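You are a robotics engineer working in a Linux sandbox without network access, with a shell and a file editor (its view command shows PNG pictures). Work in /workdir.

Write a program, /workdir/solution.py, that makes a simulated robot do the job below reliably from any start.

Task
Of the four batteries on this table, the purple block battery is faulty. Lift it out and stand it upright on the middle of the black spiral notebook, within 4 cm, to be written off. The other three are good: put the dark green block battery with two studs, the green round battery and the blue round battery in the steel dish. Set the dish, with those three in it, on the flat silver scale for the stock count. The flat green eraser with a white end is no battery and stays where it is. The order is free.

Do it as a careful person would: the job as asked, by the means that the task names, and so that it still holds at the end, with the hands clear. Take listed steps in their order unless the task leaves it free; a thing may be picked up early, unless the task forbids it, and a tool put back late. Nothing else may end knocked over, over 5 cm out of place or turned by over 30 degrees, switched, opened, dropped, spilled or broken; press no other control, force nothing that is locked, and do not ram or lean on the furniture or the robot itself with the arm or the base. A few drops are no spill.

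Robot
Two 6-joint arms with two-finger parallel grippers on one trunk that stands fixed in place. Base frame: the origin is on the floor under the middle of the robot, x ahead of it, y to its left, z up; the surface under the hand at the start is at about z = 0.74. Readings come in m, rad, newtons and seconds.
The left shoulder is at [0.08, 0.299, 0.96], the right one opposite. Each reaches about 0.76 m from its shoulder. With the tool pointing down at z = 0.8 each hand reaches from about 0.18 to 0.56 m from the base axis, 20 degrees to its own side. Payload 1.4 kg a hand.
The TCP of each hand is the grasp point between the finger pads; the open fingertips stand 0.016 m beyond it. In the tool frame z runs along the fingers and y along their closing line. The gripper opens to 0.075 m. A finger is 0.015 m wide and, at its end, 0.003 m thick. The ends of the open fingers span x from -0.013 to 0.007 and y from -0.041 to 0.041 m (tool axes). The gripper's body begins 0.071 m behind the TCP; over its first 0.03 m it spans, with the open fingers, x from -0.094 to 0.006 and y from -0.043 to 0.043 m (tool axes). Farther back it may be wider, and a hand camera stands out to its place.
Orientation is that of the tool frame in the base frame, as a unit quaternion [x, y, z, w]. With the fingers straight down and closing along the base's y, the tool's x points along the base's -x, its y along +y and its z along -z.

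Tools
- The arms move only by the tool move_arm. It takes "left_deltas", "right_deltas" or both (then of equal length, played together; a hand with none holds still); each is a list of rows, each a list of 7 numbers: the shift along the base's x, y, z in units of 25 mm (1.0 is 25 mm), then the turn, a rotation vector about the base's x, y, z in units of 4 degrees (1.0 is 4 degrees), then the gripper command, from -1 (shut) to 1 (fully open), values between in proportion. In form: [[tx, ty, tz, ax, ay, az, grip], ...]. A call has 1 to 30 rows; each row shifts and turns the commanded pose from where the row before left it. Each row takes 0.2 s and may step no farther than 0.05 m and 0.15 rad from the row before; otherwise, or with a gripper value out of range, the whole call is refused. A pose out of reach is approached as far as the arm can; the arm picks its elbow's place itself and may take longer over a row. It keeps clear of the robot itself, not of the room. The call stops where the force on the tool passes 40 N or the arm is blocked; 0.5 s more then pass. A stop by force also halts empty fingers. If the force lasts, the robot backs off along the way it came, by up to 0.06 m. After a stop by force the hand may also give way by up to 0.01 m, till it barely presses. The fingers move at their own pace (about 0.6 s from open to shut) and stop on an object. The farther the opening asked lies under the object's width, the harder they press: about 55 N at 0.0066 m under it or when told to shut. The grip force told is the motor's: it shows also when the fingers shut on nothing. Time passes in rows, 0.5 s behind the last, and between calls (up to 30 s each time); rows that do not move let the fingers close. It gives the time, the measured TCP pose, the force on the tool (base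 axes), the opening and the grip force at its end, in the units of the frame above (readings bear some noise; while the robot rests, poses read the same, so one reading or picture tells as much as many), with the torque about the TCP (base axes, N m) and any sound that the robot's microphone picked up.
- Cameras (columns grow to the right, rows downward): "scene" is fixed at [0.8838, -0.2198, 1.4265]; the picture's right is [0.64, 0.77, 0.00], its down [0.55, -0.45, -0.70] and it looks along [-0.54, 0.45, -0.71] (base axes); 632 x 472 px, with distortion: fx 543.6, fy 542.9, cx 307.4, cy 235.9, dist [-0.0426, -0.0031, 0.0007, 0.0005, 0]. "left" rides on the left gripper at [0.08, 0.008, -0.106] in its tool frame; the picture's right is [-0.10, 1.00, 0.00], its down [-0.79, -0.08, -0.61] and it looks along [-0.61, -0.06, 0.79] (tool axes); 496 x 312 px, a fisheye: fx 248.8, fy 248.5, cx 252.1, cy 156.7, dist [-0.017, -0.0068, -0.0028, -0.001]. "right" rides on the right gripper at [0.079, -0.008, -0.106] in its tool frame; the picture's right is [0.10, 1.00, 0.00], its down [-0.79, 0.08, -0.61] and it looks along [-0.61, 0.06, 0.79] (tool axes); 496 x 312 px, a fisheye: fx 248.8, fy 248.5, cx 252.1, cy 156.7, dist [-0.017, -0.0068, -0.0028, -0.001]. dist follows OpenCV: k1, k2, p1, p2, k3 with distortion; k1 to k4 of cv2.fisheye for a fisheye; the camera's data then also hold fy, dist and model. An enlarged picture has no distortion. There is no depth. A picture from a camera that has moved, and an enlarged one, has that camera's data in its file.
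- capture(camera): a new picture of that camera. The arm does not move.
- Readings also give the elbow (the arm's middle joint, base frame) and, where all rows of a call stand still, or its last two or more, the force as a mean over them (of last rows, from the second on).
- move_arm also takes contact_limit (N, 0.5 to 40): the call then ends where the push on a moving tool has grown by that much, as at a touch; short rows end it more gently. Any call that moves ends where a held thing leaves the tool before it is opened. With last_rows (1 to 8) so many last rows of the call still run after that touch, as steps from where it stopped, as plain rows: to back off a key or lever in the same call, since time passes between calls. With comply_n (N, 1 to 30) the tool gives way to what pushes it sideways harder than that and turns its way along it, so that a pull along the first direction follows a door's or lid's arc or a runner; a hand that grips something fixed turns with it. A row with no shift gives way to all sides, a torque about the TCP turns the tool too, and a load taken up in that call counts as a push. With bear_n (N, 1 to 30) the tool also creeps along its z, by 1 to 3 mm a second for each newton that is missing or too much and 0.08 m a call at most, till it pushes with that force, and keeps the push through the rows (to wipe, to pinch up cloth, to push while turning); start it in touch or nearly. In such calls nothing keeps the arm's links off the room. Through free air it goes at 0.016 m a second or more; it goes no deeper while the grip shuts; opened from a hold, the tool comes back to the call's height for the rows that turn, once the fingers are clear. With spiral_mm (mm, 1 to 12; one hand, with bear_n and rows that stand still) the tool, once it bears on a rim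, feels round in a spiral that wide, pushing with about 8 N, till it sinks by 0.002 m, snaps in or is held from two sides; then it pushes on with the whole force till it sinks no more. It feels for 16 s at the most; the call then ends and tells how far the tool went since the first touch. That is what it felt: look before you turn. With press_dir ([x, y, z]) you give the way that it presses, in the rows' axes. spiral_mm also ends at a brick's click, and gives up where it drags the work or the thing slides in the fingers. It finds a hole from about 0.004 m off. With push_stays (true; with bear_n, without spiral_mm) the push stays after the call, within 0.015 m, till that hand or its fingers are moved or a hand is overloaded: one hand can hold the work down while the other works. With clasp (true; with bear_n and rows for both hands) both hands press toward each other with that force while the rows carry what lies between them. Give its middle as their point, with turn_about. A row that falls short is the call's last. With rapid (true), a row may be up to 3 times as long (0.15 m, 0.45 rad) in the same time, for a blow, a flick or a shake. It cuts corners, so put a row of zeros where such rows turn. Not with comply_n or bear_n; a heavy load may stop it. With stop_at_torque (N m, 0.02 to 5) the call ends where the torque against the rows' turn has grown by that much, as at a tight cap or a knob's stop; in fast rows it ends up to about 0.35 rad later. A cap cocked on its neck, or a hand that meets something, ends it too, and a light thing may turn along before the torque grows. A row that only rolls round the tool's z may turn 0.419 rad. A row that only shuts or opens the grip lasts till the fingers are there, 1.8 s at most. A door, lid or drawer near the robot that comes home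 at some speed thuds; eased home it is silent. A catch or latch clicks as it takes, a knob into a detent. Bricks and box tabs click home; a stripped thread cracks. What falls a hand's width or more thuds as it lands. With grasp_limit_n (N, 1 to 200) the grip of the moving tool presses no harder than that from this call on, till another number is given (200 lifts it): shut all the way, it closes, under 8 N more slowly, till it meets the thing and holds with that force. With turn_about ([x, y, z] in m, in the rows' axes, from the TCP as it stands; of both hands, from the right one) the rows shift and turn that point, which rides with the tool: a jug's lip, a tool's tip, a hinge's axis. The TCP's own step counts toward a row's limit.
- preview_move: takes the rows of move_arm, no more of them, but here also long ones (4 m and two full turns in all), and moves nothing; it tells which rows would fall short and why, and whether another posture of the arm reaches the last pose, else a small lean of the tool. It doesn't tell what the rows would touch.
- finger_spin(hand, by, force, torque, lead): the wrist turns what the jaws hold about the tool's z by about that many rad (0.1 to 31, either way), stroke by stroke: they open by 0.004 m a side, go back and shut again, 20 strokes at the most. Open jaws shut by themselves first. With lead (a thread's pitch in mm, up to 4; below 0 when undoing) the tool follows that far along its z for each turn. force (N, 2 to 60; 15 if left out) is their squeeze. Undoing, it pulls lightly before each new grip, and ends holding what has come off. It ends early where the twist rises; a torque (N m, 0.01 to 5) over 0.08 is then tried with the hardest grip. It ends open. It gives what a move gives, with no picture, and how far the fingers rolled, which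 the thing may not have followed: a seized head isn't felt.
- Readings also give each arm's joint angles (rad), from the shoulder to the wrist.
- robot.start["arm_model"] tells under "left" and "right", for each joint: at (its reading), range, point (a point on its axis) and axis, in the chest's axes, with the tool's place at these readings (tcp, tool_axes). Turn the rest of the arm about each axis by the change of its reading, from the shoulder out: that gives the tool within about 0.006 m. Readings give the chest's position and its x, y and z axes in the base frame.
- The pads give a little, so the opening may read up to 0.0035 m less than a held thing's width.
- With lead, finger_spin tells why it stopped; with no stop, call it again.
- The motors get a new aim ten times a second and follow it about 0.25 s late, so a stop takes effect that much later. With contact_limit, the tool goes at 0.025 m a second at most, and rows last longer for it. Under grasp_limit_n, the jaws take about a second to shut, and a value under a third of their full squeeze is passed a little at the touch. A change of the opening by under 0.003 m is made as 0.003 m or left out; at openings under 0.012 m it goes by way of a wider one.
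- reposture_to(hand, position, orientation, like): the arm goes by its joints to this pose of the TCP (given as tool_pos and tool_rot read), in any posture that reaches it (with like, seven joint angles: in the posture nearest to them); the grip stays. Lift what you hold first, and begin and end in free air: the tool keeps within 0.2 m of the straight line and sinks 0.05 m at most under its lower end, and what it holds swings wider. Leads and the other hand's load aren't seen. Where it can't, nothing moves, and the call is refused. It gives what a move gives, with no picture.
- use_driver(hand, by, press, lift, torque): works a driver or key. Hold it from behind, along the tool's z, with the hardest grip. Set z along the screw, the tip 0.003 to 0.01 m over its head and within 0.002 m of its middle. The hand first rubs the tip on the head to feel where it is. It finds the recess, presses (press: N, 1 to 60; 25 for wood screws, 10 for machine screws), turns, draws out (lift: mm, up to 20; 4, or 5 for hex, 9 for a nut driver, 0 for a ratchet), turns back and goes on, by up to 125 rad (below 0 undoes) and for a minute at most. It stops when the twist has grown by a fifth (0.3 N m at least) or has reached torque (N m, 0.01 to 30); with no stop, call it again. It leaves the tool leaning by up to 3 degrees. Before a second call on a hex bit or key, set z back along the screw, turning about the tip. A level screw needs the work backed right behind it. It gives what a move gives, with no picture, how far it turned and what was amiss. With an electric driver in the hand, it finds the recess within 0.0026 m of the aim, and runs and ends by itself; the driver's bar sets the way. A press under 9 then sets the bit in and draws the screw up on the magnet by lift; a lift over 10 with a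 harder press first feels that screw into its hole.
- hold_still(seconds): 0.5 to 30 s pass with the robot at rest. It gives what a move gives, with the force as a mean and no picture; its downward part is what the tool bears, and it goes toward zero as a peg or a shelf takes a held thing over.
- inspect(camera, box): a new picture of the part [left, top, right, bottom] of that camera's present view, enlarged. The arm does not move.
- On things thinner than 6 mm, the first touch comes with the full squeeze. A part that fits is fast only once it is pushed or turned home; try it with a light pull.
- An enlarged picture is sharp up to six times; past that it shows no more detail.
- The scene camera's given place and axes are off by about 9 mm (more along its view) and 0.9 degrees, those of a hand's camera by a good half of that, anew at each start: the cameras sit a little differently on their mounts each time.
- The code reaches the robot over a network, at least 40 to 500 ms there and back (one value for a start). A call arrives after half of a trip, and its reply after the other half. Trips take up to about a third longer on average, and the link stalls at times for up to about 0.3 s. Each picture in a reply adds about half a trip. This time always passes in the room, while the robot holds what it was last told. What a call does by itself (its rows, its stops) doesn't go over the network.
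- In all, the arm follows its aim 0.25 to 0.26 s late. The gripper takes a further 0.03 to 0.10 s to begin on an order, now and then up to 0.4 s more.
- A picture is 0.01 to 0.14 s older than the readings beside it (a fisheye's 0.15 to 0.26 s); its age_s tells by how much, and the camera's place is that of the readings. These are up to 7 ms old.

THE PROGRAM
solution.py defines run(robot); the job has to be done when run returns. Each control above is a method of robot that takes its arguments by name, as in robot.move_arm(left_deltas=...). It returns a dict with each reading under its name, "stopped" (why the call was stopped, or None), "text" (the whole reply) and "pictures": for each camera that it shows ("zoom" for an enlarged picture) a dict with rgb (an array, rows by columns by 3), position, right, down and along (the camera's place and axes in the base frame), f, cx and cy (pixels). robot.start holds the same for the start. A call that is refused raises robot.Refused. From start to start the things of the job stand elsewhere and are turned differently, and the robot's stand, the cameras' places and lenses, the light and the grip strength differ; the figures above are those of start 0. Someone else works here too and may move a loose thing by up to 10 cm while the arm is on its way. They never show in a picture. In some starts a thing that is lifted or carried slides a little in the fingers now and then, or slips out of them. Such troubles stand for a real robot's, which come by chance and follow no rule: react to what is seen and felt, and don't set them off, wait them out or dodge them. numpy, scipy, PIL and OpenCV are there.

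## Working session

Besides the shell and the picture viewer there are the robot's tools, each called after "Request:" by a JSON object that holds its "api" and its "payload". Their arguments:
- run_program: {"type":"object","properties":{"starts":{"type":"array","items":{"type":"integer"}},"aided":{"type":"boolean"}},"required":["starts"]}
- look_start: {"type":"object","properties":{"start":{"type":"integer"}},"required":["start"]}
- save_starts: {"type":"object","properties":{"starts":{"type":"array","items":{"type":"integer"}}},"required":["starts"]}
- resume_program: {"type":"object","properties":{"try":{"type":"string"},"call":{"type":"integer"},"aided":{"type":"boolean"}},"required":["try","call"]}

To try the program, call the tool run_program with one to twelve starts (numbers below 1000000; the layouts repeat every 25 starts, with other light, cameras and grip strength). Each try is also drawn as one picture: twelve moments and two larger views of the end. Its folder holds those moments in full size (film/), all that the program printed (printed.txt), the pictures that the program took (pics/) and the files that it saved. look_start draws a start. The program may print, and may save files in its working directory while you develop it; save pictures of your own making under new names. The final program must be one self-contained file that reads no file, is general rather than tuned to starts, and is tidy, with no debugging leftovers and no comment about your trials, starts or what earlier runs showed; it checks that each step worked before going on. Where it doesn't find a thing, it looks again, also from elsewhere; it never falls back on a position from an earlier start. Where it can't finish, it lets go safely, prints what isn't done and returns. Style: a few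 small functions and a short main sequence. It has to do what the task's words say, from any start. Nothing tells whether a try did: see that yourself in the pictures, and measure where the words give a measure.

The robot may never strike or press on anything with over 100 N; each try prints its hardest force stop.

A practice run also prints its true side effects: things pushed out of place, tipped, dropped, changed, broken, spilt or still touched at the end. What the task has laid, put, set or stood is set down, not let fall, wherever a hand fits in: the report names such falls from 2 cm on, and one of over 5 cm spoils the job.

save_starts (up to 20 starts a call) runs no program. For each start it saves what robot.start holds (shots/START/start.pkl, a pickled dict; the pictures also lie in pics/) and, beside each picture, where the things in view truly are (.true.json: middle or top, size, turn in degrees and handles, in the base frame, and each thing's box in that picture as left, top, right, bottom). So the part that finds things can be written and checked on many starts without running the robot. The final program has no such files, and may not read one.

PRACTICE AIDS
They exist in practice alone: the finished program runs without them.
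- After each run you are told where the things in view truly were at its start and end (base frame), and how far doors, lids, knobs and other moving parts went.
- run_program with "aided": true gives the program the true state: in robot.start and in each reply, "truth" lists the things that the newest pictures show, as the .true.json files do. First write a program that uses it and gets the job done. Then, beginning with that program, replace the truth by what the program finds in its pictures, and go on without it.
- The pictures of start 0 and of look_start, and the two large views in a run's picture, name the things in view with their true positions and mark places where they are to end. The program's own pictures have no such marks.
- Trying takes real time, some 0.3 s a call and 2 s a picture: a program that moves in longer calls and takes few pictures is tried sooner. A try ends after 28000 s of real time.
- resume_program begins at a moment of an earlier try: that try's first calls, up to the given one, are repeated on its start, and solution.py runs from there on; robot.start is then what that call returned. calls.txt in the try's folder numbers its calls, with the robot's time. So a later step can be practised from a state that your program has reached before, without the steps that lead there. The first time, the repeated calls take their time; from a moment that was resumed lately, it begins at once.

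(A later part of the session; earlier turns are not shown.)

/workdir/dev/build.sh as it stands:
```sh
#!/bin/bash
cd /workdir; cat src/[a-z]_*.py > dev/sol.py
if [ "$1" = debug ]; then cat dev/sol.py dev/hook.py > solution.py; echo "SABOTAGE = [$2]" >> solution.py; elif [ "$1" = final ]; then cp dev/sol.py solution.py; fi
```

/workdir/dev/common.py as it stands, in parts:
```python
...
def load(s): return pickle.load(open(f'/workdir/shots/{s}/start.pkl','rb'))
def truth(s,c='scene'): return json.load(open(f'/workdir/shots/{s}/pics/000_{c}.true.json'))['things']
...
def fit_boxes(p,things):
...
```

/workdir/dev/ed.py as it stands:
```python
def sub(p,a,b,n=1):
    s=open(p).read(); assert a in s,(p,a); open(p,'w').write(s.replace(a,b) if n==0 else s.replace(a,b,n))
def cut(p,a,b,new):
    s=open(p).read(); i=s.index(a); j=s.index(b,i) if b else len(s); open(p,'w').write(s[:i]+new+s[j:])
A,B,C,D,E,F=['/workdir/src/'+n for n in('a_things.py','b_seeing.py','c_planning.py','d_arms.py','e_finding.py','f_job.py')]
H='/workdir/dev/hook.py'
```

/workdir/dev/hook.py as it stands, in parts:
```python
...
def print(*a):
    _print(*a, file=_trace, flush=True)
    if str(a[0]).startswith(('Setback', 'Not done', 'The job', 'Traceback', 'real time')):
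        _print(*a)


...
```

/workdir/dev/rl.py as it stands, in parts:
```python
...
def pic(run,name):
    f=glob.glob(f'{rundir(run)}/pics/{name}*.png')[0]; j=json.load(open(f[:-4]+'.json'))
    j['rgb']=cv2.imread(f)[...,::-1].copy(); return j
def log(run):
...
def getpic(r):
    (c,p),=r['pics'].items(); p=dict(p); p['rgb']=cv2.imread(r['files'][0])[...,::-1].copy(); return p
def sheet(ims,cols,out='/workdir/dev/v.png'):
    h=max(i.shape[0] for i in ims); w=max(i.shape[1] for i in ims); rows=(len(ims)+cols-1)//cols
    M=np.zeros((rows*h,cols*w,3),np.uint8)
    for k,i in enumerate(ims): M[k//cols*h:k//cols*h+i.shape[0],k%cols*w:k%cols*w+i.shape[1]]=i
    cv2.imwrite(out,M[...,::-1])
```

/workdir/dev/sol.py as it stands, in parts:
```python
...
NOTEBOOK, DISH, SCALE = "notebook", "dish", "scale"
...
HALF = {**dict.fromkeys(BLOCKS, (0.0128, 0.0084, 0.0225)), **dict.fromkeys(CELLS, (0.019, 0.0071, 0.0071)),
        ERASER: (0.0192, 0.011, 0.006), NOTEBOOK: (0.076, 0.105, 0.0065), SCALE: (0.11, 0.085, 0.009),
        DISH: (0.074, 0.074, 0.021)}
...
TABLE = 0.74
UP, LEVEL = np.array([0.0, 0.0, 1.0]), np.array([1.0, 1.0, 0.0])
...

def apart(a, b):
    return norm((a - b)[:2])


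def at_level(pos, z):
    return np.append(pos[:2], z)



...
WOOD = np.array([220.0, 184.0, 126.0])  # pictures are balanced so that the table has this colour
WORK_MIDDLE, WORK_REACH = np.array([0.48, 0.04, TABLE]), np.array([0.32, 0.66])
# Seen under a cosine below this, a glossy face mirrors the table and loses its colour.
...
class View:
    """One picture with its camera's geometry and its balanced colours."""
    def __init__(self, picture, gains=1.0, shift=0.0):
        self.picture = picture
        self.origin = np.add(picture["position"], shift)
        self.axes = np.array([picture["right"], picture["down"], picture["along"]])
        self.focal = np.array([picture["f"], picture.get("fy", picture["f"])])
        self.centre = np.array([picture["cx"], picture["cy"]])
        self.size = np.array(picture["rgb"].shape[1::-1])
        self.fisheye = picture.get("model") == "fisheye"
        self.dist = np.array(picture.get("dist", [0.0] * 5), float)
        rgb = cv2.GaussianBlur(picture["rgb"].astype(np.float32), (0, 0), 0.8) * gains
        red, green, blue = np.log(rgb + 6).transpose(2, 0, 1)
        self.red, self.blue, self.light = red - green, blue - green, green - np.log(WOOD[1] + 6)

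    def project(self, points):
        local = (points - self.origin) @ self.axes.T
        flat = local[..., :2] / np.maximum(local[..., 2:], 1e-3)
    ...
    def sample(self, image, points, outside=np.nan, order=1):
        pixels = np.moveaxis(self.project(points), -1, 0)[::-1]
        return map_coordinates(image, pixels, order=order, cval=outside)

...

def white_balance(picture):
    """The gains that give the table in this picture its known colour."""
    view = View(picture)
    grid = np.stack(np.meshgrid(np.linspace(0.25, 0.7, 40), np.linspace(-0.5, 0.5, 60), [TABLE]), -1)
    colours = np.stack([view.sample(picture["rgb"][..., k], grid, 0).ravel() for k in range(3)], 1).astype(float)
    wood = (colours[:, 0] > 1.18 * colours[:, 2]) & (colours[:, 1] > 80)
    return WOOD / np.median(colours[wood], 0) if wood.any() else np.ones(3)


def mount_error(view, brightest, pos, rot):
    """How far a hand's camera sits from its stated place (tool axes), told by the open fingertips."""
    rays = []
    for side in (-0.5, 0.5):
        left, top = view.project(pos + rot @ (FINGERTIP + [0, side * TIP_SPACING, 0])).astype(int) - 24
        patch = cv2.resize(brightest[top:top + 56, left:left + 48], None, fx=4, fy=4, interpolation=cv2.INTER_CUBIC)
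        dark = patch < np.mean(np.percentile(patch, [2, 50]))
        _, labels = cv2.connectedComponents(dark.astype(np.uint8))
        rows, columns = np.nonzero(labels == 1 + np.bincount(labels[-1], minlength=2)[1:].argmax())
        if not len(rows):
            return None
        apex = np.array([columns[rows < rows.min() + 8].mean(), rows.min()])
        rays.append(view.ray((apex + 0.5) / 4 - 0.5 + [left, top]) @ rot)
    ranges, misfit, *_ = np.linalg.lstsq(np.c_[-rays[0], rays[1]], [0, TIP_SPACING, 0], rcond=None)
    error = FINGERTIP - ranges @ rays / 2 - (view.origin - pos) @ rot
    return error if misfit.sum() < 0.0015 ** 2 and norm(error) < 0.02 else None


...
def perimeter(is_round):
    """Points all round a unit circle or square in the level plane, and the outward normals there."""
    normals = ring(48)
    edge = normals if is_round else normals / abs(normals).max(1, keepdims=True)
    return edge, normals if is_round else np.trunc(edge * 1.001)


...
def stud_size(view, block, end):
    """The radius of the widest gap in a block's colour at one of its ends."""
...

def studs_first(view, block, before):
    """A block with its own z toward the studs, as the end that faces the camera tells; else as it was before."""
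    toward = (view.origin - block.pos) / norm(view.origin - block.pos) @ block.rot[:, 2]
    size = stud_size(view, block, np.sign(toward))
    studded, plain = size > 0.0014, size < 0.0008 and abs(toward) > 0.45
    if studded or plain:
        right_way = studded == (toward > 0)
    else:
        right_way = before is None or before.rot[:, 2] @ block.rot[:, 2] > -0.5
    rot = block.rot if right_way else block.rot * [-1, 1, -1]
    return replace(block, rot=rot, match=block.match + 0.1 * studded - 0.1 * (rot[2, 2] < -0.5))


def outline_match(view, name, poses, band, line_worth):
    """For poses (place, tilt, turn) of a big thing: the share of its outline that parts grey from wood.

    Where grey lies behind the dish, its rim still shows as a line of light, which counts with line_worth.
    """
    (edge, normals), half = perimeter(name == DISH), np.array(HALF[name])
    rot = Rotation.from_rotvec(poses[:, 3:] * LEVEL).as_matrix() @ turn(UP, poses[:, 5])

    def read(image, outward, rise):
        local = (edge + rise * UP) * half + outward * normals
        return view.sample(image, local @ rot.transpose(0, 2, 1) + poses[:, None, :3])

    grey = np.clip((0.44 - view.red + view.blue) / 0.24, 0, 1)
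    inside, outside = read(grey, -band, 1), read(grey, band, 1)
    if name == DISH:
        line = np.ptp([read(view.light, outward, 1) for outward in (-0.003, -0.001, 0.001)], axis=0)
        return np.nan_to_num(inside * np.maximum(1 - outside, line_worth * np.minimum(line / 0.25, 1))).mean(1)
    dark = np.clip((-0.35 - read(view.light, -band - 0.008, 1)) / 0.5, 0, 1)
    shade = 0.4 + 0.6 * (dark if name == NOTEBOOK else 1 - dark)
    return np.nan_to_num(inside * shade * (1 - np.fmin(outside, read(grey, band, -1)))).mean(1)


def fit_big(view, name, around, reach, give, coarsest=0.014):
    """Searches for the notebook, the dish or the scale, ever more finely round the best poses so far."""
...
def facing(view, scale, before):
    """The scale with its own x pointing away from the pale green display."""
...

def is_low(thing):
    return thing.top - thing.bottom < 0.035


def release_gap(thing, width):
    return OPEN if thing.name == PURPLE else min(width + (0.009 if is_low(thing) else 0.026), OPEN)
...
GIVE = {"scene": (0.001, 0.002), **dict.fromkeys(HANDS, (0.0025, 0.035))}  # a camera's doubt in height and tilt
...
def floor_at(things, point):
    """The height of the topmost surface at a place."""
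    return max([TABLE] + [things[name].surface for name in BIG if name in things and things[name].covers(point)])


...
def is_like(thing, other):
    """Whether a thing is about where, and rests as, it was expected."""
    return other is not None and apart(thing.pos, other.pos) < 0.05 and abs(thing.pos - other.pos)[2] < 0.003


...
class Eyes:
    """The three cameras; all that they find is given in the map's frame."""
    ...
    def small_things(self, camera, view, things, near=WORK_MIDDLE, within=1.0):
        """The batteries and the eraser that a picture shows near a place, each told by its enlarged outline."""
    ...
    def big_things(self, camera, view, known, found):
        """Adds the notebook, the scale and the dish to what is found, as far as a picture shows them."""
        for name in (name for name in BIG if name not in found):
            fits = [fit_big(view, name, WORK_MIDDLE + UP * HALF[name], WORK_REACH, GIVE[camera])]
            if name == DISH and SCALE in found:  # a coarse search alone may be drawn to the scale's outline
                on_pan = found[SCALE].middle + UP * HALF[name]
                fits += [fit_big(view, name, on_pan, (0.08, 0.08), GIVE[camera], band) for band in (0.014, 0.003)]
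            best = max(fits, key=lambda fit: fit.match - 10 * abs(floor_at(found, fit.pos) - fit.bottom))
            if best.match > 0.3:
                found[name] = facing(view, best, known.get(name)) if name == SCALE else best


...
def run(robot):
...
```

```bash
cd /workdir/dev && cp sol.py sol_old.py && python3 - <<'EOF'
from ed import *
sub(B,'''        self.red, self.blue, self.light = red - green, blue - green, green - np.log(WOOD[1] + 6)
''','''        self.red, self.blue, self.light = red - green, blue - green, green - np.log(WOOD[1] + 6)
        overexposed_wood = (picture["rgb"][..., 0] > 248) & (self.blue < -0.2)
        self.red[overexposed_wood] = np.log(WOOD[0] / WOOD[1])
''')
cut(B,"def white_balance(","def mount_error(",'''def white_balance(picture):
    """The gains that give the table its known colour, as far as they leave the room grey: it may be overexposed."""
    rgb, view = picture["rgb"], View(picture)
    grid = np.stack(np.meshgrid(np.linspace(0.25, 0.7, 40), np.linspace(-0.5, 0.5, 60), [TABLE]), -1)
    colours = np.stack([view.sample(rgb[..., k], grid, 0).ravel() for k in range(3)], 1).astype(float)
    wood = (colours[:, 0] > 1.18 * colours[:, 2]) & (colours[:, 1] > 80)
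    gains = WOOD / np.median(colours[wood], 0) if wood.any() else np.ones(3)
    view = View(picture, gains)
    grey = (view.blue > -0.2) & (rgb.max(2) < 245) & (rgb.min(2) > 25)
    cast = np.array([np.median(view.red[grey]), 0, np.median(view.blue[grey])])
    return gains * np.exp(np.clip(cast, *ROOM_CAST) - cast)


''')
sub(B,"WORK_MIDDLE, WORK_REACH =","ROOM_CAST = (0.02, 0, -0.09), (0.055, 0, -0.03)  # the least and the most tint that the grey room then has\nWORK_MIDDLE, WORK_REACH =")
cut(B,"def studs_first(","def outline_match(",'''def studs_first(view, block, before):
    """A block with its own z toward the studs: up if it stands, else as the end in view tells, else as before."""
    toward = (view.origin - block.pos) / norm(view.origin - block.pos) @ block.rot[:, 2]
    size = stud_size(view, block, np.sign(toward))
    studded, plain = size > 0.0014, size < 0.0008 and abs(toward) > 0.45
    if not is_low(block):
        return replace(block, match=block.match + 0.1 * studded - 0.1 * plain)
    if studded or plain:
        right_way = studded == (toward > 0)
    else:
        right_way = before is None or before.rot[:, 2] @ block.rot[:, 2] > -0.5
    return replace(block, rot=block.rot if right_way else block.rot * [-1, 1, -1], match=block.match + 0.1 * studded)


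''')
sub(C,'''def is_low(thing):
    return thing.top - thing.bottom < 0.035


''','')
sub(A,'''def apart(''','''def is_low(thing):
    return thing.top - thing.bottom < 0.035


def apart(''')
EOF
bash build.sh; cat > t_first.py <<'EOF'
"""The first survey of recorded runs, old against new, optionally overexposed: t_first.py glob factor [cast]"""
from rl import *
import sol_old as O, re
from multiprocessing import Pool
K=float(sys.argv[2]); CAST=np.array([1.04,1,.95]) if len(sys.argv)>3 else 1
def burn(p): return {**p,'rgb':np.clip(p['rgb']*K*CAST,0,255).astype(np.uint8)}
def survey(M,run,L,f):
    g=M.white_balance(f(pic(run,'000_scene'))); i=[i for i,(n,k,r) in enumerate(L) if n=='capture' and k['camera']=='scene'][0]
    v=M.View(f(getpic(L[i][2])),g); found={}; M.Eyes.big_things(None,'scene',v,{},found); Z=[]; j=i+1
    while j<len(L) and L[j][0]=='inspect': Z.append(M.View(f(getpic(L[j][2])),g)); j+=1
    e=M.Eyes.__new__(M.Eyes); e.enlarge=lambda c,view,p,r:min(Z,key=lambda z:np.linalg.norm(z.project(p)-z.size/2))
    return {**found,**e.small_things('scene',v,found)}
def job(run):
    L=log(run); a=survey(O,run,L,lambda p:p); b=survey(S,run,L,burn); out=''
    for n in a.keys()|b.keys():
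        if n not in a or n not in b: out+=f' {n} only in {"old" if n in a else "new"};'; continue
        d=np.linalg.norm(a[n].pos-b[n].pos)
        if d>.003 or abs(a[n].match-b[n].match)>.12 or b[n].rot[2,2]<.9: out+=f' {n} {d*1e3:.0f}mm m {a[n].match:.2f}->{b[n].match:.2f} up {b[n].rot[2,2]:.0f};'
    return run,out,[b[n].match if n in b else 0 for n in S.HALF]
if __name__=='__main__':
    res=Pool(2).map(job,[r.split('/')[-1] for r in sorted(glob.glob('/workdir/runs/'+sys.argv[1]))])
    for r,o,m in res:
        if o: print(r,o)
    print([n[:7] for n in S.HALF]); print(np.percentile([m for r,o,m in res],[0,10,50],axis=0).round(2))
EOF
time python3 t_first.py '01[3-7]*' 1
```

```text
016_start270  scale 3mm m 0.40->0.61 up 1; dish 0mm m 0.45->0.62 up 1;
017_start279  notebook 9mm m 0.47->0.42 up 1;
017_start284  green block battery 0mm m 0.89->1.02 up 1;
017_start285  purple block battery 1mm m 0.90->1.10 up 1; notebook 5mm m 0.33->0.66 up 1; dish 1mm m 0.48->0.66 up 1;
['purple ', 'green b', 'blue ro', 'green r', 'eraser', 'noteboo', 'scale', 'dish']
[[0.84 0.73 0.76 0.9  0.91 0.34 0.45 0.55]
 [0.93 0.89 0.83 0.94 0.98 0.39 0.49 0.62]
 [1.05 1.01 0.9  0.97 1.   0.56 0.69 0.69]]
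real	3m0.350s
user	5m38.971s
sys	0m13.367s
```

```bash
cd /workdir/dev && cat > t_nb.py <<'EOF'
from rl import *
from multiprocessing import Pool
def job(run):
    L=log(run); g=S.white_balance(pic(run,'000_scene')); i=[i for i,(n,k,r) in enumerate(L) if n=='capture' and k['camera']=='scene'][0]
    p=getpic(L[i][2]); v=S.View(p,g); F={}; S.Eyes.big_things(None,'scene',v,{},F); N,C=F[S.NOTEBOOK],F[S.SCALE]
    wrongN=S.fit_big(v,S.NOTEBOOK,S.at_level(C.pos,N.pos[2]),(.03,.03),S.GIVE['scene']).match; wrongC=S.fit_big(v,S.SCALE,S.at_level(N.pos,C.pos[2]),(.03,.03),S.GIVE['scene']).match
    q=np.random.default_rng(0).uniform(-.06,.06,(200,3))*[1,1,0]
    im=cv2.resize(p['rgb'],None,fx=2,fy=2)
    for T in (N,C):
        for u in v.project((S.perimeter(False)[0]+S.UP)*S.HALF[T.name]@T.rot.T+T.pos): cv2.circle(im,tuple(((u+.5)*2).astype(int).tolist()),1,(255,0,0),-1)
    u=np.clip((v.project(N.pos)*2).astype(int),170,[1264-170,944-170]); im=im[u[1]-170:u[1]+170,u[0]-170:u[0]+170].copy(); cv2.putText(im,run[-3:]+' %.2f'%N.match,(3,15),0,.5,(0,0,255),1)
    return run,N.match,wrongN,C.match,wrongC,np.nanmedian(v.sample(v.light,N.pos+q)),np.nanmedian(v.sample(v.light,C.pos+q)),im
if __name__=='__main__':
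    res=Pool(2).map(job,[r.split('/')[-1] for r in sorted(glob.glob('/workdir/runs/01[2-7]*'))])
    a=sorted(res,key=lambda r:r[1]-r[2])[:8]
    print('notebook, scale as notebook, scale, notebook as scale, lights')
    for r in a+sorted(res,key=lambda r:r[3]-r[4])[:4]: print(r[0],np.round(r[1:-1],2))
    print(np.percentile([r[1:-1] for r in res],[0,10,50,90,100],axis=0).round(2)); sheet([r[-1] for r in a],4)
EOF
python3 t_nb.py
```

```text
notebook, scale as notebook, scale, notebook as scale, lights
015_start245 [ 0.38  0.27  0.58  0.14 -0.91 -0.19]
014_start204 [ 0.4   0.29  0.46  0.21 -0.75 -0.09]
013_start131 [ 0.39  0.25  0.45  0.23 -0.65 -0.13]
017_start280 [ 0.34  0.19  0.8   0.45 -0.39  0.01]
013_start137 [ 0.35  0.2   0.66  0.26 -0.54 -0.05]
015_start232 [ 0.37  0.21  0.49  0.32 -0.59 -0.1 ]
012_start102 [ 0.34  0.18  0.73  0.36 -0.45  0.03]
016_start261 [ 0.38  0.2   0.72  0.19 -0.75  0.01]
015_start232 [ 0.37  0.21  0.49  0.32 -0.59 -0.1 ]
016_start269 [ 0.56  0.16  0.48  0.31 -0.6  -0.23]
013_start131 [ 0.39  0.25  0.45  0.23 -0.65 -0.13]
016_start254 [ 0.47  0.24  0.47  0.24 -0.68 -0.15]
[[ 0.34  0.11  0.45  0.13 -1.03 -0.46]
 [ 0.39  0.17  0.5   0.15 -0.94 -0.3 ]
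 [ 0.56  0.2   0.7   0.18 -0.86 -0.05]
 [ 0.71  0.25  0.77  0.32 -0.57  0.21]
 [ 0.78  0.29  0.82  0.45 -0.39  0.31]]
```

View /workdir/dev/v.png

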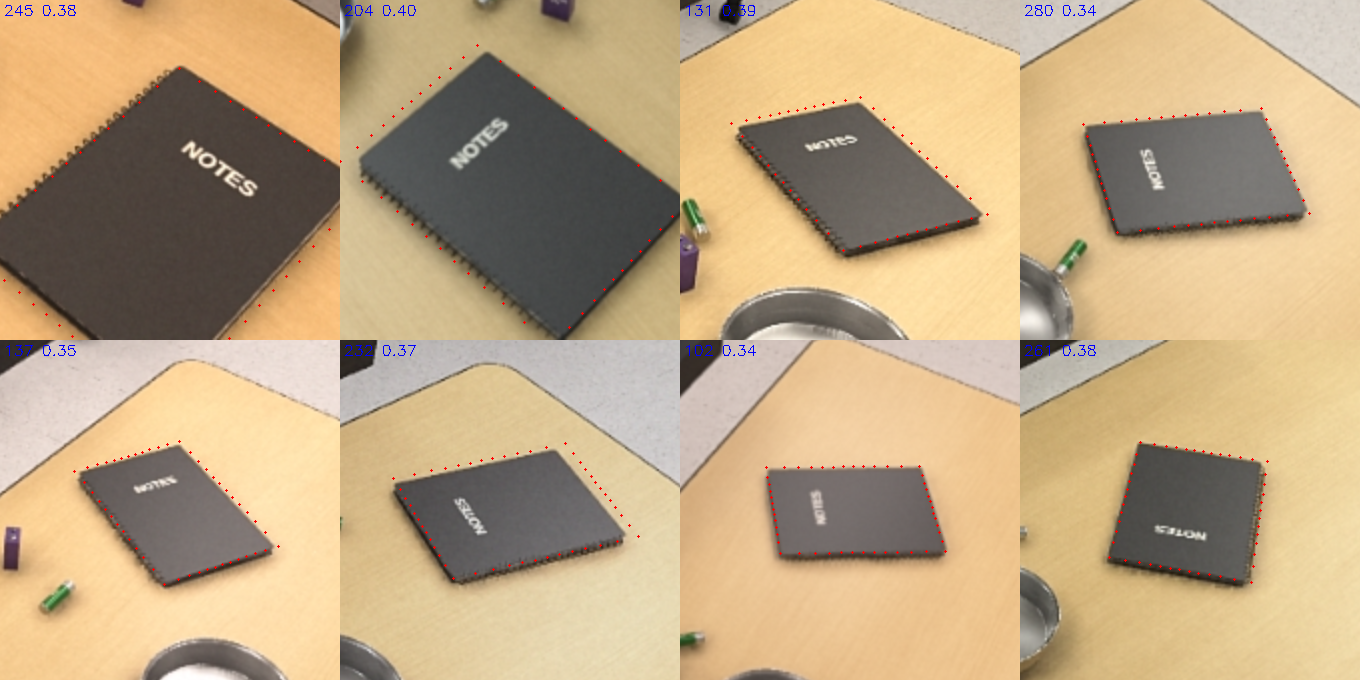

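```bash
cd /workdir/dev && python3 - <<'EOF'
from common import *
import collections
D=collections.defaultdict(set)
for s in range(40):
    try: T=truth(s)
    except Exception: continue
    for t in T:
        if 'size' in t: D[t['name']].add(tuple(t['size']))
for k,v in D.items(): print(k,sorted(v)[:6],len(v))
for s in (4,6,7,11,12,20,2,5):
    p=load(s)['pictures']['scene']; x,e=fit_boxes(p,truth(s)); print(s,np.round(p['position'],2),(x[3:]*1e3).round(),np.degrees(x[:3]).round(1))
EOF
```

```text
purple nine volt battery [(0.026, 0.017, 0.048)] 1
notebook [(0.155, 0.21, 0.013)] 1
green nine volt battery [(0.026, 0.017, 0.048)] 1
steel parts dish [(0.15, 0.146, 0.042)] 1
aa battery [(0.05, 0.014, 0.015)] 1
bench scale pan [(0.146, 0.14)] 1
eraser [(0.062, 0.022, 0.012)] 1
bench scale [(0.17, 0.22, 0.018)] 1
4 [1.04 0.42 1.42] [25. -7. -7.] [ 1.   1.6 -1.2]
6 [ 0.63 -0.52  1.47] [  6. -10.   6.] [ 0.2  0.7 -0.7]
7 [1.28 0.55 1.66] [ 25.  -6. -38.] [-0.9  1.3 -0.1]
11 [ 0.85 -0.23  1.64] [ -2.  -1. -11.] [0.3 0.4 0.2]
12 [ 0.82 -0.43  1.59] [-2.  5. -6.] [-0.7 -0.  -0.5]
20 [ 0.67 -0.38  1.62] [16. -2. 17.] [ 0.3  0.2 -0.6]
2 [ 0.98 -0.17  1.55] [ 27. -12.  -5.] [0.7 0.5 0. ]
5 [1.   0.1  1.53] [11.  8. -7.] [0.3 1.1 0.1]
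```

```bash
cd /workdir/dev && python3 - <<'EOF'
from ed import *
sub(B,"dark = np.clip((-0.35 - read(view.light, -band - 0.008, 1)) / 0.5, 0, 1)","dark = np.clip((-0.15 - read(view.light, -band - 0.008, 1)) / 0.65, 0, 1)")
EOF
bash build.sh; python3 t_nb.py; cat > t_last.py <<'EOF'
"""The scale's match in the last scene picture, with the dish on it."""
from rl import *
from multiprocessing import Pool
def job(run):
    L=log(run); g=S.white_balance(pic(run,'000_scene')); idx=[i for i,(n,k,r) in enumerate(L) if n=='capture' and k['camera']=='scene']; out=[]
    for i in idx[0],idx[-1]:
        F={}; S.Eyes.big_things(None,'scene',S.View(getpic(L[i][2]),g),{},F); out.append(F)
    a,b=out
    return run,*[b[n].match if n in b else 0 for n in S.BIG],S.apart(a[S.SCALE].pos,b[S.SCALE].pos) if S.SCALE in b else 9
if __name__=='__main__':
    res=Pool(2).map(job,[r.split('/')[-1] for r in sorted(glob.glob('/workdir/runs/01[2-7]*'))])
    for r in sorted(res,key=lambda r:r[2])[:6]: print(r[0],np.round(r[1:],3))
    print(np.percentile([r[1:] for r in res],[0,10,50,100],axis=0).round(3))
EOF
python3 t_last.py
```

```text
notebook, scale as notebook, scale, notebook as scale, lights
015_start245 [ 0.38  0.29  0.56  0.14 -0.91 -0.19]
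014_start204 [ 0.41  0.29  0.45  0.18 -0.75 -0.09]
013_start135 [ 0.47  0.3   0.46  0.18 -0.91 -0.15]
013_start131 [ 0.43  0.25  0.45  0.19 -0.65 -0.13]
015_start232 [ 0.42  0.23  0.51  0.28 -0.59 -0.1 ]
016_start261 [ 0.4   0.2   0.71  0.17 -0.75  0.01]
017_start279 [ 0.5   0.29  0.51  0.21 -0.76 -0.1 ]
016_start265 [ 0.47  0.27  0.57  0.18 -0.94 -0.05]
016_start269 [ 0.64  0.19  0.44  0.26 -0.6  -0.23]
015_start232 [ 0.42  0.23  0.51  0.28 -0.59 -0.1 ]
012_start105 [ 0.73  0.16  0.44  0.19 -0.82 -0.3 ]
013_start131 [ 0.43  0.25  0.45  0.19 -0.65 -0.13]
[[ 0.38  0.16  0.44  0.12 -1.03 -0.46]
 [ 0.43  0.19  0.48  0.15 -0.94 -0.3 ]
 [ 0.58  0.21  0.66  0.18 -0.86 -0.05]
 [ 0.73  0.28  0.77  0.27 -0.57  0.21]
 [ 0.78  0.32  0.82  0.38 -0.39  0.31]]
016_start254 [0.553 0.    0.62  9.   ]
016_start269 [0.639 0.316 0.611 0.002]
014_start215 [0.706 0.322 0.677 0.004]
014_start201 [0.509 0.366 0.675 0.002]
017_start279 [0.5   0.386 0.709 0.001]
013_start134 [0.535 0.393 0.6   0.   ]
[[0.373 0.    0.572 0.   ]
 [0.44  0.397 0.637 0.   ]
 [0.577 0.565 0.733 0.001]
 [0.781 0.692 0.842 9.   ]]
```

```bash
cd /workdir/dev && python3 - <<'EOF'
from ed import *
cut(E,"        for name in (name for name in BIG if name not in found):",None,'''        def worth(fit):
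            afloat = abs(floor_at(found, fit.pos) - fit.bottom)
            return fit.match + 0.1 * is_like(fit, known.get(fit.name)) - 10 * afloat

        for name in (name for name in BIG if name not in found):
            fits = [fit_big(view, name, WORK_MIDDLE + UP * HALF[name], WORK_REACH, GIVE[camera])]
            if name in known:
                fits.append(fit_big(view, name, known[name].pos, (0.02, 0.02), GIVE[camera]))
            if name == DISH and SCALE in found:  # a coarse search alone may be drawn to the scale's outline
                on_pan = found[SCALE].middle + UP * HALF[name]
                fits += [fit_big(view, name, on_pan, (0.08, 0.08), GIVE[camera], band) for band in (0.014, 0.003)]
            best = max(fits, key=worth)
            if worth(best) > 0.3:
                found[name] = facing(view, best, known.get(name)) if name == SCALE else best


''')
EOF
bash build.sh; cp sol.py sol_old.py; sed -i 's/abs(a\[n\].match-b\[n\].match)>.12/abs(a[n].match-b[n].match)>.2/; s/if d>.003 or/if d>(.012 if n in S.BIG else .003) or/' t_first.py; python3 t_first.py '01[5-7]*' 1.3 warm;  python3 t_first.py '01[5-7]*' 0.6
```

```text
015_start230  green block battery 3mm m 0.90->0.98 up 1;
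['purple ', 'green b', 'blue ro', 'green r', 'eraser', 'noteboo', 'scale', 'dish']
[[0.88 0.8  0.74 0.91 0.9  0.37 0.45 0.54]
 [0.97 0.88 0.83 0.94 0.98 0.42 0.49 0.58]
 [1.06 1.01 0.89 0.98 1.   0.58 0.7  0.7 ]]
['purple ', 'green b', 'blue ro', 'green r', 'eraser', 'noteboo', 'scale', 'dish']
[[0.87 0.88 0.76 0.91 0.92 0.38 0.44 0.54]
 [0.96 0.9  0.84 0.94 0.98 0.46 0.48 0.62]
 [1.05 1.01 0.9  0.98 1.   0.6  0.66 0.69]]
```

```bash
cd /workdir && bash dev/build.sh debug "" && awk 'length>120' dev/sol.py
```

```text
(no output)
```

Request:
{"api": "run_program", "payload": {"starts": [285,302,306,312,317,319,320,321,323,324,316,315]}}

```text
start 285: the program ran to its end; ended at 350 s after 233 calls; force stops 0; side effects: none; picture: runs/018_start285/film.png
truly, at the start (base frame, m): purple nine volt battery middle [0.281, -0.056, 0.764], turned -47.0 degrees; notebook middle [0.406, 0.209, 0.746], turned 178.0 degrees; green nine volt battery middle [0.354, -0.221, 0.764], turned 18.0 degrees; steel parts dish middle [0.512, -0.071, 0.761], turned 36.0 degrees; aa battery middle [0.364, -0.048, 0.747], turned 22.0 degrees; aa battery middle [0.278, -0.247, 0.747], turned 33.0 degrees; bench scale pan top [0.548, -0.348, 0.758], turned -90.0 degrees; eraser middle [0.35, -0.368, 0.746], turned -90.0 degrees; bench scale tare button middle [0.444, -0.403, 0.759], slid to -0.0 (shut 0.0, open 0.002); bench scale middle [0.53, -0.348, 0.749], turned -90.0 degrees
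truly, at the end (base frame, m): purple nine volt battery middle [0.401, 0.19, 0.777], turned 60.0 degrees; notebook middle [0.406, 0.209, 0.746], turned 178.0 degrees; green nine volt battery middle [0.552, -0.345, 0.796], turned -57.0 degrees; steel parts dish middle [0.551, -0.349, 0.779], turned -24.0 degrees; aa battery middle [0.548, -0.396, 0.779], turned -3.0 degrees; aa battery middle [0.543, -0.322, 0.779], turned -138.0 degrees; bench scale pan top [0.548, -0.348, 0.758], turned -90.0 degrees; eraser middle [0.35, -0.368, 0.746], turned -90.0 degrees
truly, parts that move: bench scale tare button slides from 0 (shut) to 2 (open) mm: -0 at the start, -0 to -0 on the way, -0 at the end
Setback: the blue round battery is 3 cm from where it was expected
The job is done.
real time 539 s, cpu 51 s

start 302: the program ran to its end; ended at 520 s after 276 calls; force stops 0; side effects: none; picture: runs/018_start302/film.png
truly, at the start (base frame, m): purple nine volt battery middle [0.371, -0.044, 0.764], turned 93.0 degrees; notebook middle [0.443, 0.302, 0.746], turned 125.0 degrees; green nine volt battery middle [0.365, -0.103, 0.764], turned -16.0 degrees; steel parts dish middle [0.514, -0.058, 0.761], turned 68.0 degrees; aa battery middle [0.366, 0.007, 0.747], turned -137.0 degrees; aa battery middle [0.277, -0.121, 0.747], turned -79.0 degrees; bench scale pan top [0.518, -0.26, 0.758], turned -90.0 degrees; eraser middle [0.32, -0.28, 0.746], turned -90.0 degrees; bench scale tare button middle [0.414, -0.315, 0.759], slid to -0.0 (shut 0.0, open 0.002); bench scale middle [0.5, -0.26, 0.749], turned -90.0 degrees
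truly, at the end (base frame, m): purple nine volt battery middle [0.444, 0.305, 0.777], turned 176.0 degrees; notebook middle [0.443, 0.302, 0.746], turned 125.0 degrees; green nine volt battery middle [0.544, -0.287, 0.78], turned -82.0 degrees; steel parts dish middle [0.514, -0.268, 0.779], turned 49.0 degrees; aa battery middle [0.53, -0.247, 0.779], turned 142.0 degrees; aa battery middle [0.501, -0.272, 0.779], turned 106.0 degrees; bench scale pan top [0.518, -0.26, 0.758], turned -90.0 degrees; eraser middle [0.32, -0.28, 0.746], turned -90.0 degrees
truly, parts that move: bench scale tare button slides from 0 (shut) to 2 (open) mm: -0 at the start, -0 to -0 on the way, -0 at the end
Setback: the purple block battery is 4 cm from where it was expected
Setback: the blue round battery is 4 cm from where it was expected
Setback: the right arm was stopped in row 3 (right hand): the held thing left the tool; the commanded pose is now the measured one
The job is done.
real time 800 s, cpu 73 s

start 306: the program ran to its end; ended at 503 s after 261 calls; force stops 0; side effects: none; picture: runs/018_start306/film.png
truly, at the start (base frame, m): purple nine volt battery middle [0.428, 0.082, 0.764], turned 165.0 degrees; notebook middle [0.446, 0.323, 0.746], turned 66.0 degrees; green nine volt battery middle [0.253, 0.038, 0.764], turned -126.0 degrees; steel parts dish middle [0.581, 0.059, 0.761], turned 123.0 degrees; aa battery middle [0.388, 0.154, 0.747], turned 146.0 degrees; aa battery middle [0.248, -0.095, 0.747], turned 159.0 degrees; bench scale pan top [0.498, -0.156, 0.758], turned -90.0 degrees; eraser middle [0.3, -0.176, 0.746], turned -90.0 degrees; bench scale tare button middle [0.394, -0.211, 0.759], slid to -0.0 (shut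 0.0, open 0.002); bench scale middle [0.48, -0.156, 0.749], turned -90.0 degrees
truly, at the end (base frame, m): purple nine volt battery middle [0.453, 0.328, 0.777], turned -88.0 degrees; notebook middle [0.446, 0.323, 0.746], turned 66.0 degrees; green nine volt battery middle [0.519, -0.156, 0.796], turned -48.0 degrees; steel parts dish middle [0.492, -0.155, 0.779], turned 84.0 degrees; aa battery middle [0.498, -0.167, 0.779], turned 109.0 degrees; aa battery middle [0.495, -0.105, 0.779], turned 177.0 degrees
truly, parts that move: bench scale tare button slides from 0 (shut) to 2 (open) mm: -0 at the start, -0 to -0 on the way, -0 at the end; far swivel chair seat turns from 0 (shut) to 360 (open) degrees: 0 at the start, 0 to 0 on the way, 0 at the end
The job is done.
real time 715 s, cpu 55 s

start 312: the program ran to its end; ended at 497 s after 294 calls; force stops 0; side effects: none; picture: runs/018_start312/film.png
truly, at the start (base frame, m): purple nine volt battery middle [0.368, 0.071, 0.764], turned 126.0 degrees; notebook middle [0.46, 0.262, 0.746], turned 64.0 degrees; green nine volt battery middle [0.384, -0.099, 0.764], turned -74.0 degrees; steel parts dish middle [0.659, 0.029, 0.761], turned -26.0 degrees; aa battery middle [0.445, 0.058, 0.747], turned -90.0 degrees; aa battery middle [0.326, -0.173, 0.747], turned -164.0 degrees; bench scale pan top [0.598, -0.246, 0.758], turned -90.0 degrees; eraser middle [0.4, -0.266, 0.746], turned -90.0 degrees; bench scale tare button middle [0.494, -0.301, 0.759], slid to -0.0 (shut 0.0, open 0.002); bench scale middle [0.58, -0.246, 0.749], turned -90.0 degrees
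truly, at the end (base frame, m): purple nine volt battery middle [0.462, 0.267, 0.777], turned 88.0 degrees; notebook middle [0.46, 0.262, 0.746], turned 64.0 degrees; green nine volt battery middle [0.614, -0.277, 0.78], turned -7.0 degrees; steel parts dish middle [0.603, -0.251, 0.779], turned -49.0 degrees; aa battery middle [0.637, -0.233, 0.779], turned 153.0 degrees; aa battery middle [0.577, -0.208, 0.779], turned -149.0 degrees; bench scale pan top [0.598, -0.246, 0.758], turned -90.0 degrees
truly, parts that move: bench scale tare button slides from 0 (shut) to 2 (open) mm: -0 at the start, -0 to -0 on the way, -0 at the end; far swivel chair seat turns from 0 (shut) to 360 (open) degrees: 0 at the start, 0 to 0 on the way, 0 at the end
Setback: the right arm was stopped in row 7 (right hand): the held thing left the tool; the commanded pose is now the measured one
The job is done.
real time 744 s, cpu 116 s

start 317: the program ran to its end; ended at 724 s after 381 calls; force stops 3, the hardest at 40 N; side effects: none; picture: runs/018_start317/film.png
truly, at the start (base frame, m): purple nine volt battery middle [0.362, -0.076, 0.764], turned 1.0 degrees; notebook middle [0.428, 0.223, 0.746], turned -43.0 degrees; green nine volt battery middle [0.256, -0.124, 0.764], turned -155.0 degrees; steel parts dish middle [0.578, -0.09, 0.761], turned -156.0 degrees; aa battery middle [0.357, 0.002, 0.747], turned -131.0 degrees; aa battery middle [0.223, -0.227, 0.747], turned -32.0 degrees; bench scale pan top [0.498, -0.289, 0.758], turned -90.0 degrees; eraser middle [0.3, -0.309, 0.746], turned -90.0 degrees; bench scale tare button middle [0.394, -0.344, 0.759], slid to -0.0 (shut 0.0, open 0.002); bench scale middle [0.48, -0.289, 0.749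], turned -90.0 degrees
truly, at the end (base frame, m): purple nine volt battery middle [0.424, 0.221, 0.777], turned -17.0 degrees; notebook middle [0.428, 0.223, 0.746], turned -43.0 degrees; green nine volt battery middle [0.5, -0.3, 0.796], turned -72.0 degrees; steel parts dish middle [0.494, -0.288, 0.779], turned 167.0 degrees; aa battery middle [0.49, -0.261, 0.779], turned -165.0 degrees; aa battery middle [0.409, -0.034, 0.747], turned 120.0 degrees; bench scale pan top [0.498, -0.289, 0.758], turned -90.0 degrees; eraser middle [0.3, -0.309, 0.746], turned -90.0 degrees; bench scale tare button middle [0.394, -0.344, 0.759], slid to -0.0 (shut 0.0, open 0.002)
truly, parts that move: bench scale tare button slides from 0 (shut) to 2 (open) mm: -0 at the start, -0 to -0 on the way, -0 at the end
Setback: the blue round battery is 3 cm from where it was expected
Setback: the right arm was stopped in row 2 (right hand): the force on the tool passed its limit at 40 N (the readings are from after the stop); the commanded pose is now the measured one
Setback: the notebook is 5 cm from where it was expected
Setback: the blue round battery is 4 cm from where it was expected
Setback: the blue round battery is 4 cm from where it was expected
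Setback: the blue round battery is 3 cm from where it was expected
Setback: the blue round battery is 3 cm from where it was expected
Setback: the blue round battery is 3 cm from where it was expected
Setback: the blue round battery is 3 cm from where it was expected
Setback: the blue round battery is 3 cm from where it was expected
Setback: the blue round battery is 3 cm from where it was expected
Not done: the blue round battery is not seen on or in the dish
real time 1050 s, cpu 196 s

start 319: the program ran to its end; ended at 353 s after 229 calls; force stops 0; side effects: none; picture: runs/018_start319/film.png
truly, at the start (base frame, m): purple nine volt battery middle [0.269, 0.004, 0.764], turned 131.0 degrees; notebook middle [0.352, 0.318, 0.746], turned 133.0 degrees; green nine volt battery middle [0.287, -0.1, 0.764], turned 135.0 degrees; steel parts dish middle [0.553, -0.01, 0.761], turned -110.0 degrees; aa battery middle [0.255, 0.064, 0.747], turned -59.0 degrees; aa battery middle [0.23, -0.104, 0.747], turned 111.0 degrees; bench scale pan top [0.461, -0.21, 0.758], turned -90.0 degrees; eraser middle [0.263, -0.23, 0.746], turned -90.0 degrees; bench scale tare button middle [0.357, -0.265, 0.759], slid to -0.0 (shut 0.0, open 0.002); bench scale middle [0.443, -0.21, 0.749], turned -90.0 degrees
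truly, at the end (base frame, m): purple nine volt battery middle [0.353, 0.325, 0.777], turned 106.0 degrees; notebook middle [0.352, 0.318, 0.746], turned 133.0 degrees; green nine volt battery middle [0.469, -0.206, 0.796], turned -138.0 degrees; steel parts dish middle [0.462, -0.211, 0.779], turned -114.0 degrees; aa battery middle [0.483, -0.227, 0.779], turned -166.0 degrees; aa battery middle [0.446, -0.214, 0.779], turned 92.0 degrees; bench scale pan top [0.461, -0.21, 0.758], turned -90.0 degrees
truly, parts that move: bench scale tare button slides from 0 (shut) to 2 (open) mm: -0 at the start, -0 to -0 on the way, -0 at the end; far swivel chair seat turns from 0 (shut) to 360 (open) degrees: 0 at the start, 0 to 0 on the way, 0 at the end
The job is done.
real time 598 s, cpu 38 s

start 320: the program ran to its end; ended at 380 s after 220 calls; force stops 0; side effects: none; picture: runs/018_start320/film.png
truly, at the start (base frame, m): purple nine volt battery middle [0.318, 0.116, 0.764], turned 20.0 degrees; notebook middle [0.465, 0.266, 0.746], turned 91.0 degrees; green nine volt battery middle [0.309, -0.065, 0.764], turned 138.0 degrees; steel parts dish middle [0.528, 0.03, 0.761], turned 45.0 degrees; aa battery middle [0.292, 0.047, 0.747], turned 81.0 degrees; aa battery middle [0.345, -0.118, 0.747], turned -24.0 degrees; bench scale pan top [0.548, -0.183, 0.758], turned -90.0 degrees; eraser middle [0.35, -0.203, 0.746], turned -90.0 degrees; bench scale tare button middle [0.444, -0.238, 0.759], slid to -0.0 (shut 0.0, open 0.002); bench scale middle [0.53, -0.183, 0.749], turned -90.0 degrees
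truly, at the end (base frame, m): purple nine volt battery middle [0.462, 0.268, 0.777], turned -87.0 degrees; notebook middle [0.465, 0.266, 0.746], turned 91.0 degrees; green nine volt battery middle [0.553, -0.179, 0.796], turned 117.0 degrees; steel parts dish middle [0.547, -0.185, 0.779], turned 5.0 degrees; aa battery middle [0.539, -0.197, 0.779], turned 116.0 degrees; aa battery middle [0.57, -0.145, 0.779], turned -32.0 degrees; bench scale pan top [0.548, -0.183, 0.758], turned -90.0 degrees
truly, parts that move: bench scale tare button slides from 0 (shut) to 2 (open) mm: -0 at the start, -0 to -0 on the way, -0 at the end
The job is done.
real time 620 s, cpu 43 s

start 321: the program ran to its end; ended at 405 s after 239 calls; force stops 0; side effects: none; picture: runs/018_start321/film.png
truly, at the start (base frame, m): purple nine volt battery middle [0.333, -0.034, 0.764], turned 119.0 degrees; notebook middle [0.384, 0.202, 0.746], turned -115.0 degrees; green nine volt battery middle [0.349, -0.136, 0.764], turned 22.0 degrees; steel parts dish middle [0.528, -0.095, 0.761], turned -25.0 degrees; aa battery middle [0.272, 0.015, 0.747], turned 145.0 degrees; aa battery middle [0.29, -0.226, 0.747], turned 51.0 degrees; bench scale pan top [0.498, -0.299, 0.758], turned -90.0 degrees; eraser middle [0.3, -0.319, 0.746], turned -90.0 degrees; bench scale tare button middle [0.394, -0.354, 0.759], slid to -0.0 (shut 0.0, open 0.002); bench scale middle [0.48, -0.299, 0.749], turned -90.0 degrees
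truly, at the end (base frame, m): purple nine volt battery middle [0.38, 0.209, 0.777], turned -118.0 degrees; notebook middle [0.384, 0.202, 0.746], turned -115.0 degrees; green nine volt battery middle [0.545, -0.312, 0.796], turned 34.0 degrees; steel parts dish middle [0.502, -0.333, 0.779], turned -56.0 degrees; aa battery middle [0.521, -0.286, 0.779], turned -21.0 degrees; aa battery middle [0.523, -0.316, 0.779], turned -56.0 degrees; bench scale pan top [0.498, -0.299, 0.758], turned -90.0 degrees; eraser middle [0.3, -0.319, 0.746], turned -90.0 degrees
truly, parts that move: bench scale tare button slides from 0 (shut) to 2 (open) mm: -0 at the start, -0 to -0 on the way, -0 at the end
Setback: the purple block battery is 3 cm from where it was expected
The job is done.
real time 565 s, cpu 48 s

start 323: the program ran to its end; ended at 372 s after 211 calls; force stops 0; side effects: none; picture: runs/018_start323/film.png
truly, at the start (base frame, m): purple nine volt battery middle [0.286, 0.07, 0.764], turned 63.0 degrees; notebook middle [0.505, 0.234, 0.746], turned 52.0 degrees; green nine volt battery middle [0.383, -0.001, 0.764], turned 173.0 degrees; steel parts dish middle [0.543, -0.044, 0.761], turned 72.0 degrees; aa battery middle [0.268, -0.041, 0.747], turned 120.0 degrees; aa battery middle [0.384, -0.067, 0.747], turned -47.0 degrees; bench scale pan top [0.543, -0.26, 0.758], turned -90.0 degrees; eraser middle [0.345, -0.28, 0.746], turned -90.0 degrees; bench scale tare button middle [0.439, -0.315, 0.759], slid to -0.0 (shut 0.0, open 0.002); bench scale middle [0.525, -0.26, 0.749], turned -90.0 degrees
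truly, at the end (base frame, m): purple nine volt battery middle [0.514, 0.236, 0.777], turned 161.0 degrees; notebook middle [0.505, 0.234, 0.746], turned 52.0 degrees; green nine volt battery middle [0.557, -0.27, 0.796], turned -162.0 degrees; steel parts dish middle [0.547, -0.259, 0.779], turned 63.0 degrees; aa battery middle [0.543, -0.253, 0.779], turned 18.0 degrees; aa battery middle [0.548, -0.294, 0.779], turned 0.0 degrees; bench scale pan top [0.543, -0.26, 0.758], turned -90.0 degrees
truly, parts that move: bench scale tare button slides from 0 (shut) to 2 (open) mm: -0 at the start, -0 to -0 on the way, -0 at the end; far swivel chair seat turns from 0 (shut) to 360 (open) degrees: 0 at the start, 0 to 0 on the way, 0 at the end
The job is done.
real time 601 s, cpu 38 s

start 324: the program ran to its end; ended at 650 s after 376 calls; force stops 0; side effects: none; picture: runs/018_start324/film.png
truly, at the start (base frame, m): purple nine volt battery middle [0.403, 0.002, 0.764], turned 58.0 degrees; notebook middle [0.498, 0.275, 0.746], turned 89.0 degrees; green nine volt battery middle [0.383, -0.2, 0.764], turned -5.0 degrees; steel parts dish middle [0.569, -0.037, 0.761], turned 9.0 degrees; aa battery middle [0.278, -0.032, 0.747], turned -9.0 degrees; aa battery middle [0.297, -0.16, 0.747], turned 145.0 degrees; bench scale pan top [0.548, -0.29, 0.758], turned -90.0 degrees; eraser middle [0.35, -0.31, 0.746], turned -90.0 degrees; bench scale tare button middle [0.444, -0.345, 0.759], slid to -0.0 (shut 0.0, open 0.002); bench scale middle [0.53, -0.29, 0.749], turned -90.0 degrees
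truly, at the end (base frame, m): purple nine volt battery middle [0.505, 0.283, 0.777], turned -89.0 degrees; notebook middle [0.498, 0.275, 0.746], turned 89.0 degrees; green nine volt battery middle [0.569, -0.291, 0.796], turned -22.0 degrees; steel parts dish middle [0.547, -0.287, 0.779], turned -34.0 degrees; aa battery middle [0.522, -0.294, 0.779], turned -59.0 degrees; aa battery middle [0.547, -0.259, 0.779], turned -168.0 degrees; bench scale pan top [0.548, -0.29, 0.758], turned -90.0 degrees; eraser middle [0.35, -0.31, 0.746], turned -90.0 degrees
truly, parts that move: bench scale tare button slides from 0 (shut) to 2 (open) mm: -0 at the start, -0 to -0 on the way, -0 at the end
Setback: the purple block battery is 4 cm from where it was expected
Setback: the green round battery has not come down on the dish's floor
The job is done.
real time 851 s, cpu 103 s

start 316: the program ran to its end; ended at 399 s after 248 calls; force stops 0; side effects: none; picture: runs/018_start316/film.png
truly, at the start (base frame, m): purple nine volt battery middle [0.269, -0.078, 0.764], turned -7.0 degrees; notebook middle [0.389, 0.17, 0.746], turned 147.0 degrees; green nine volt battery middle [0.238, -0.17, 0.764], turned 58.0 degrees; steel parts dish middle [0.401, -0.066, 0.761], turned -75.0 degrees; aa battery middle [0.224, 0.037, 0.747], turned -37.0 degrees; aa battery middle [0.258, -0.239, 0.747], turned 107.0 degrees; bench scale pan top [0.415, -0.26, 0.758], turned -90.0 degrees; bench scale tare button middle [0.311, -0.315, 0.759], slid to -0.0 (shut 0.0, open 0.002); bench scale middle [0.397, -0.26, 0.749], turned -90.0 degrees; eraser middle [0.217, -0.28, 0.746], turned -90.0 degrees
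truly, at the end (base frame, m): purple nine volt battery middle [0.38, 0.174, 0.777], turned -103.0 degrees; notebook middle [0.389, 0.17, 0.746], turned 147.0 degrees; green nine volt battery middle [0.419, -0.258, 0.796], turned 154.0 degrees; steel parts dish middle [0.415, -0.258, 0.779], turned -130.0 degrees; aa battery middle [0.437, -0.231, 0.779], turned 156.0 degrees; aa battery middle [0.407, -0.275, 0.779], turned 145.0 degrees; bench scale pan top [0.415, -0.26, 0.758], turned -90.0 degrees; eraser middle [0.217, -0.28, 0.746], turned -90.0 degrees; bench scale tare button middle [0.311, -0.315, 0.759], slid to -0.0 (shut 0.0, open 0.002)
truly, parts that move: bench scale tare button slides from 0 (shut) to 2 (open) mm: -0 at the start, -0 to -0 on the way, -0 at the end
Setback: the purple block battery is 4 cm from where it was expected
The job is done.
real time 566 s, cpu 49 s

start 315: the program ran to its end; ended at 353 s after 222 calls; force stops 0; side effects: none; picture: runs/018_start315/film.png
truly, at the start (base frame, m): purple nine volt battery middle [0.283, -0.022, 0.764], turned 60.0 degrees; notebook middle [0.372, 0.21, 0.746], turned 87.0 degrees; green nine volt battery middle [0.254, -0.148, 0.764], turned 147.0 degrees; steel parts dish middle [0.5, -0.02, 0.761], turned 93.0 degrees; aa battery middle [0.283, 0.047, 0.747], turned -115.0 degrees; aa battery middle [0.23, -0.088, 0.747], turned 14.0 degrees; bench scale pan top [0.498, -0.254, 0.758], turned -90.0 degrees; eraser middle [0.3, -0.274, 0.746], turned -90.0 degrees; bench scale tare button middle [0.394, -0.309, 0.759], slid to -0.0 (shut 0.0, open 0.002); bench scale middle [0.48, -0.254, 0.749], turned -90.0 degrees
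truly, at the end (base frame, m): purple nine volt battery middle [0.364, 0.212, 0.777], turned -138.0 degrees; notebook middle [0.372, 0.21, 0.746], turned 87.0 degrees; green nine volt battery middle [0.493, -0.289, 0.796], turned -84.0 degrees; steel parts dish middle [0.5, -0.265, 0.779], turned 42.0 degrees; aa battery middle [0.551, -0.268, 0.779], turned -94.0 degrees; aa battery middle [0.522, -0.261, 0.779], turned -119.0 degrees; bench scale pan top [0.498, -0.254, 0.758], turned -90.0 degrees; eraser middle [0.3, -0.274, 0.746], turned -90.0 degrees; bench scale tare button middle [0.394, -0.309, 0.759], slid to -0.0 (shut 0.0, open 0.002)
truly, parts that move: bench scale tare button slides from 0 (shut) to 2 (open) mm: -0 at the start, -0 to -0 on the way, -0 at the end
The job is done.
real time 549 s, cpu 37 s
```

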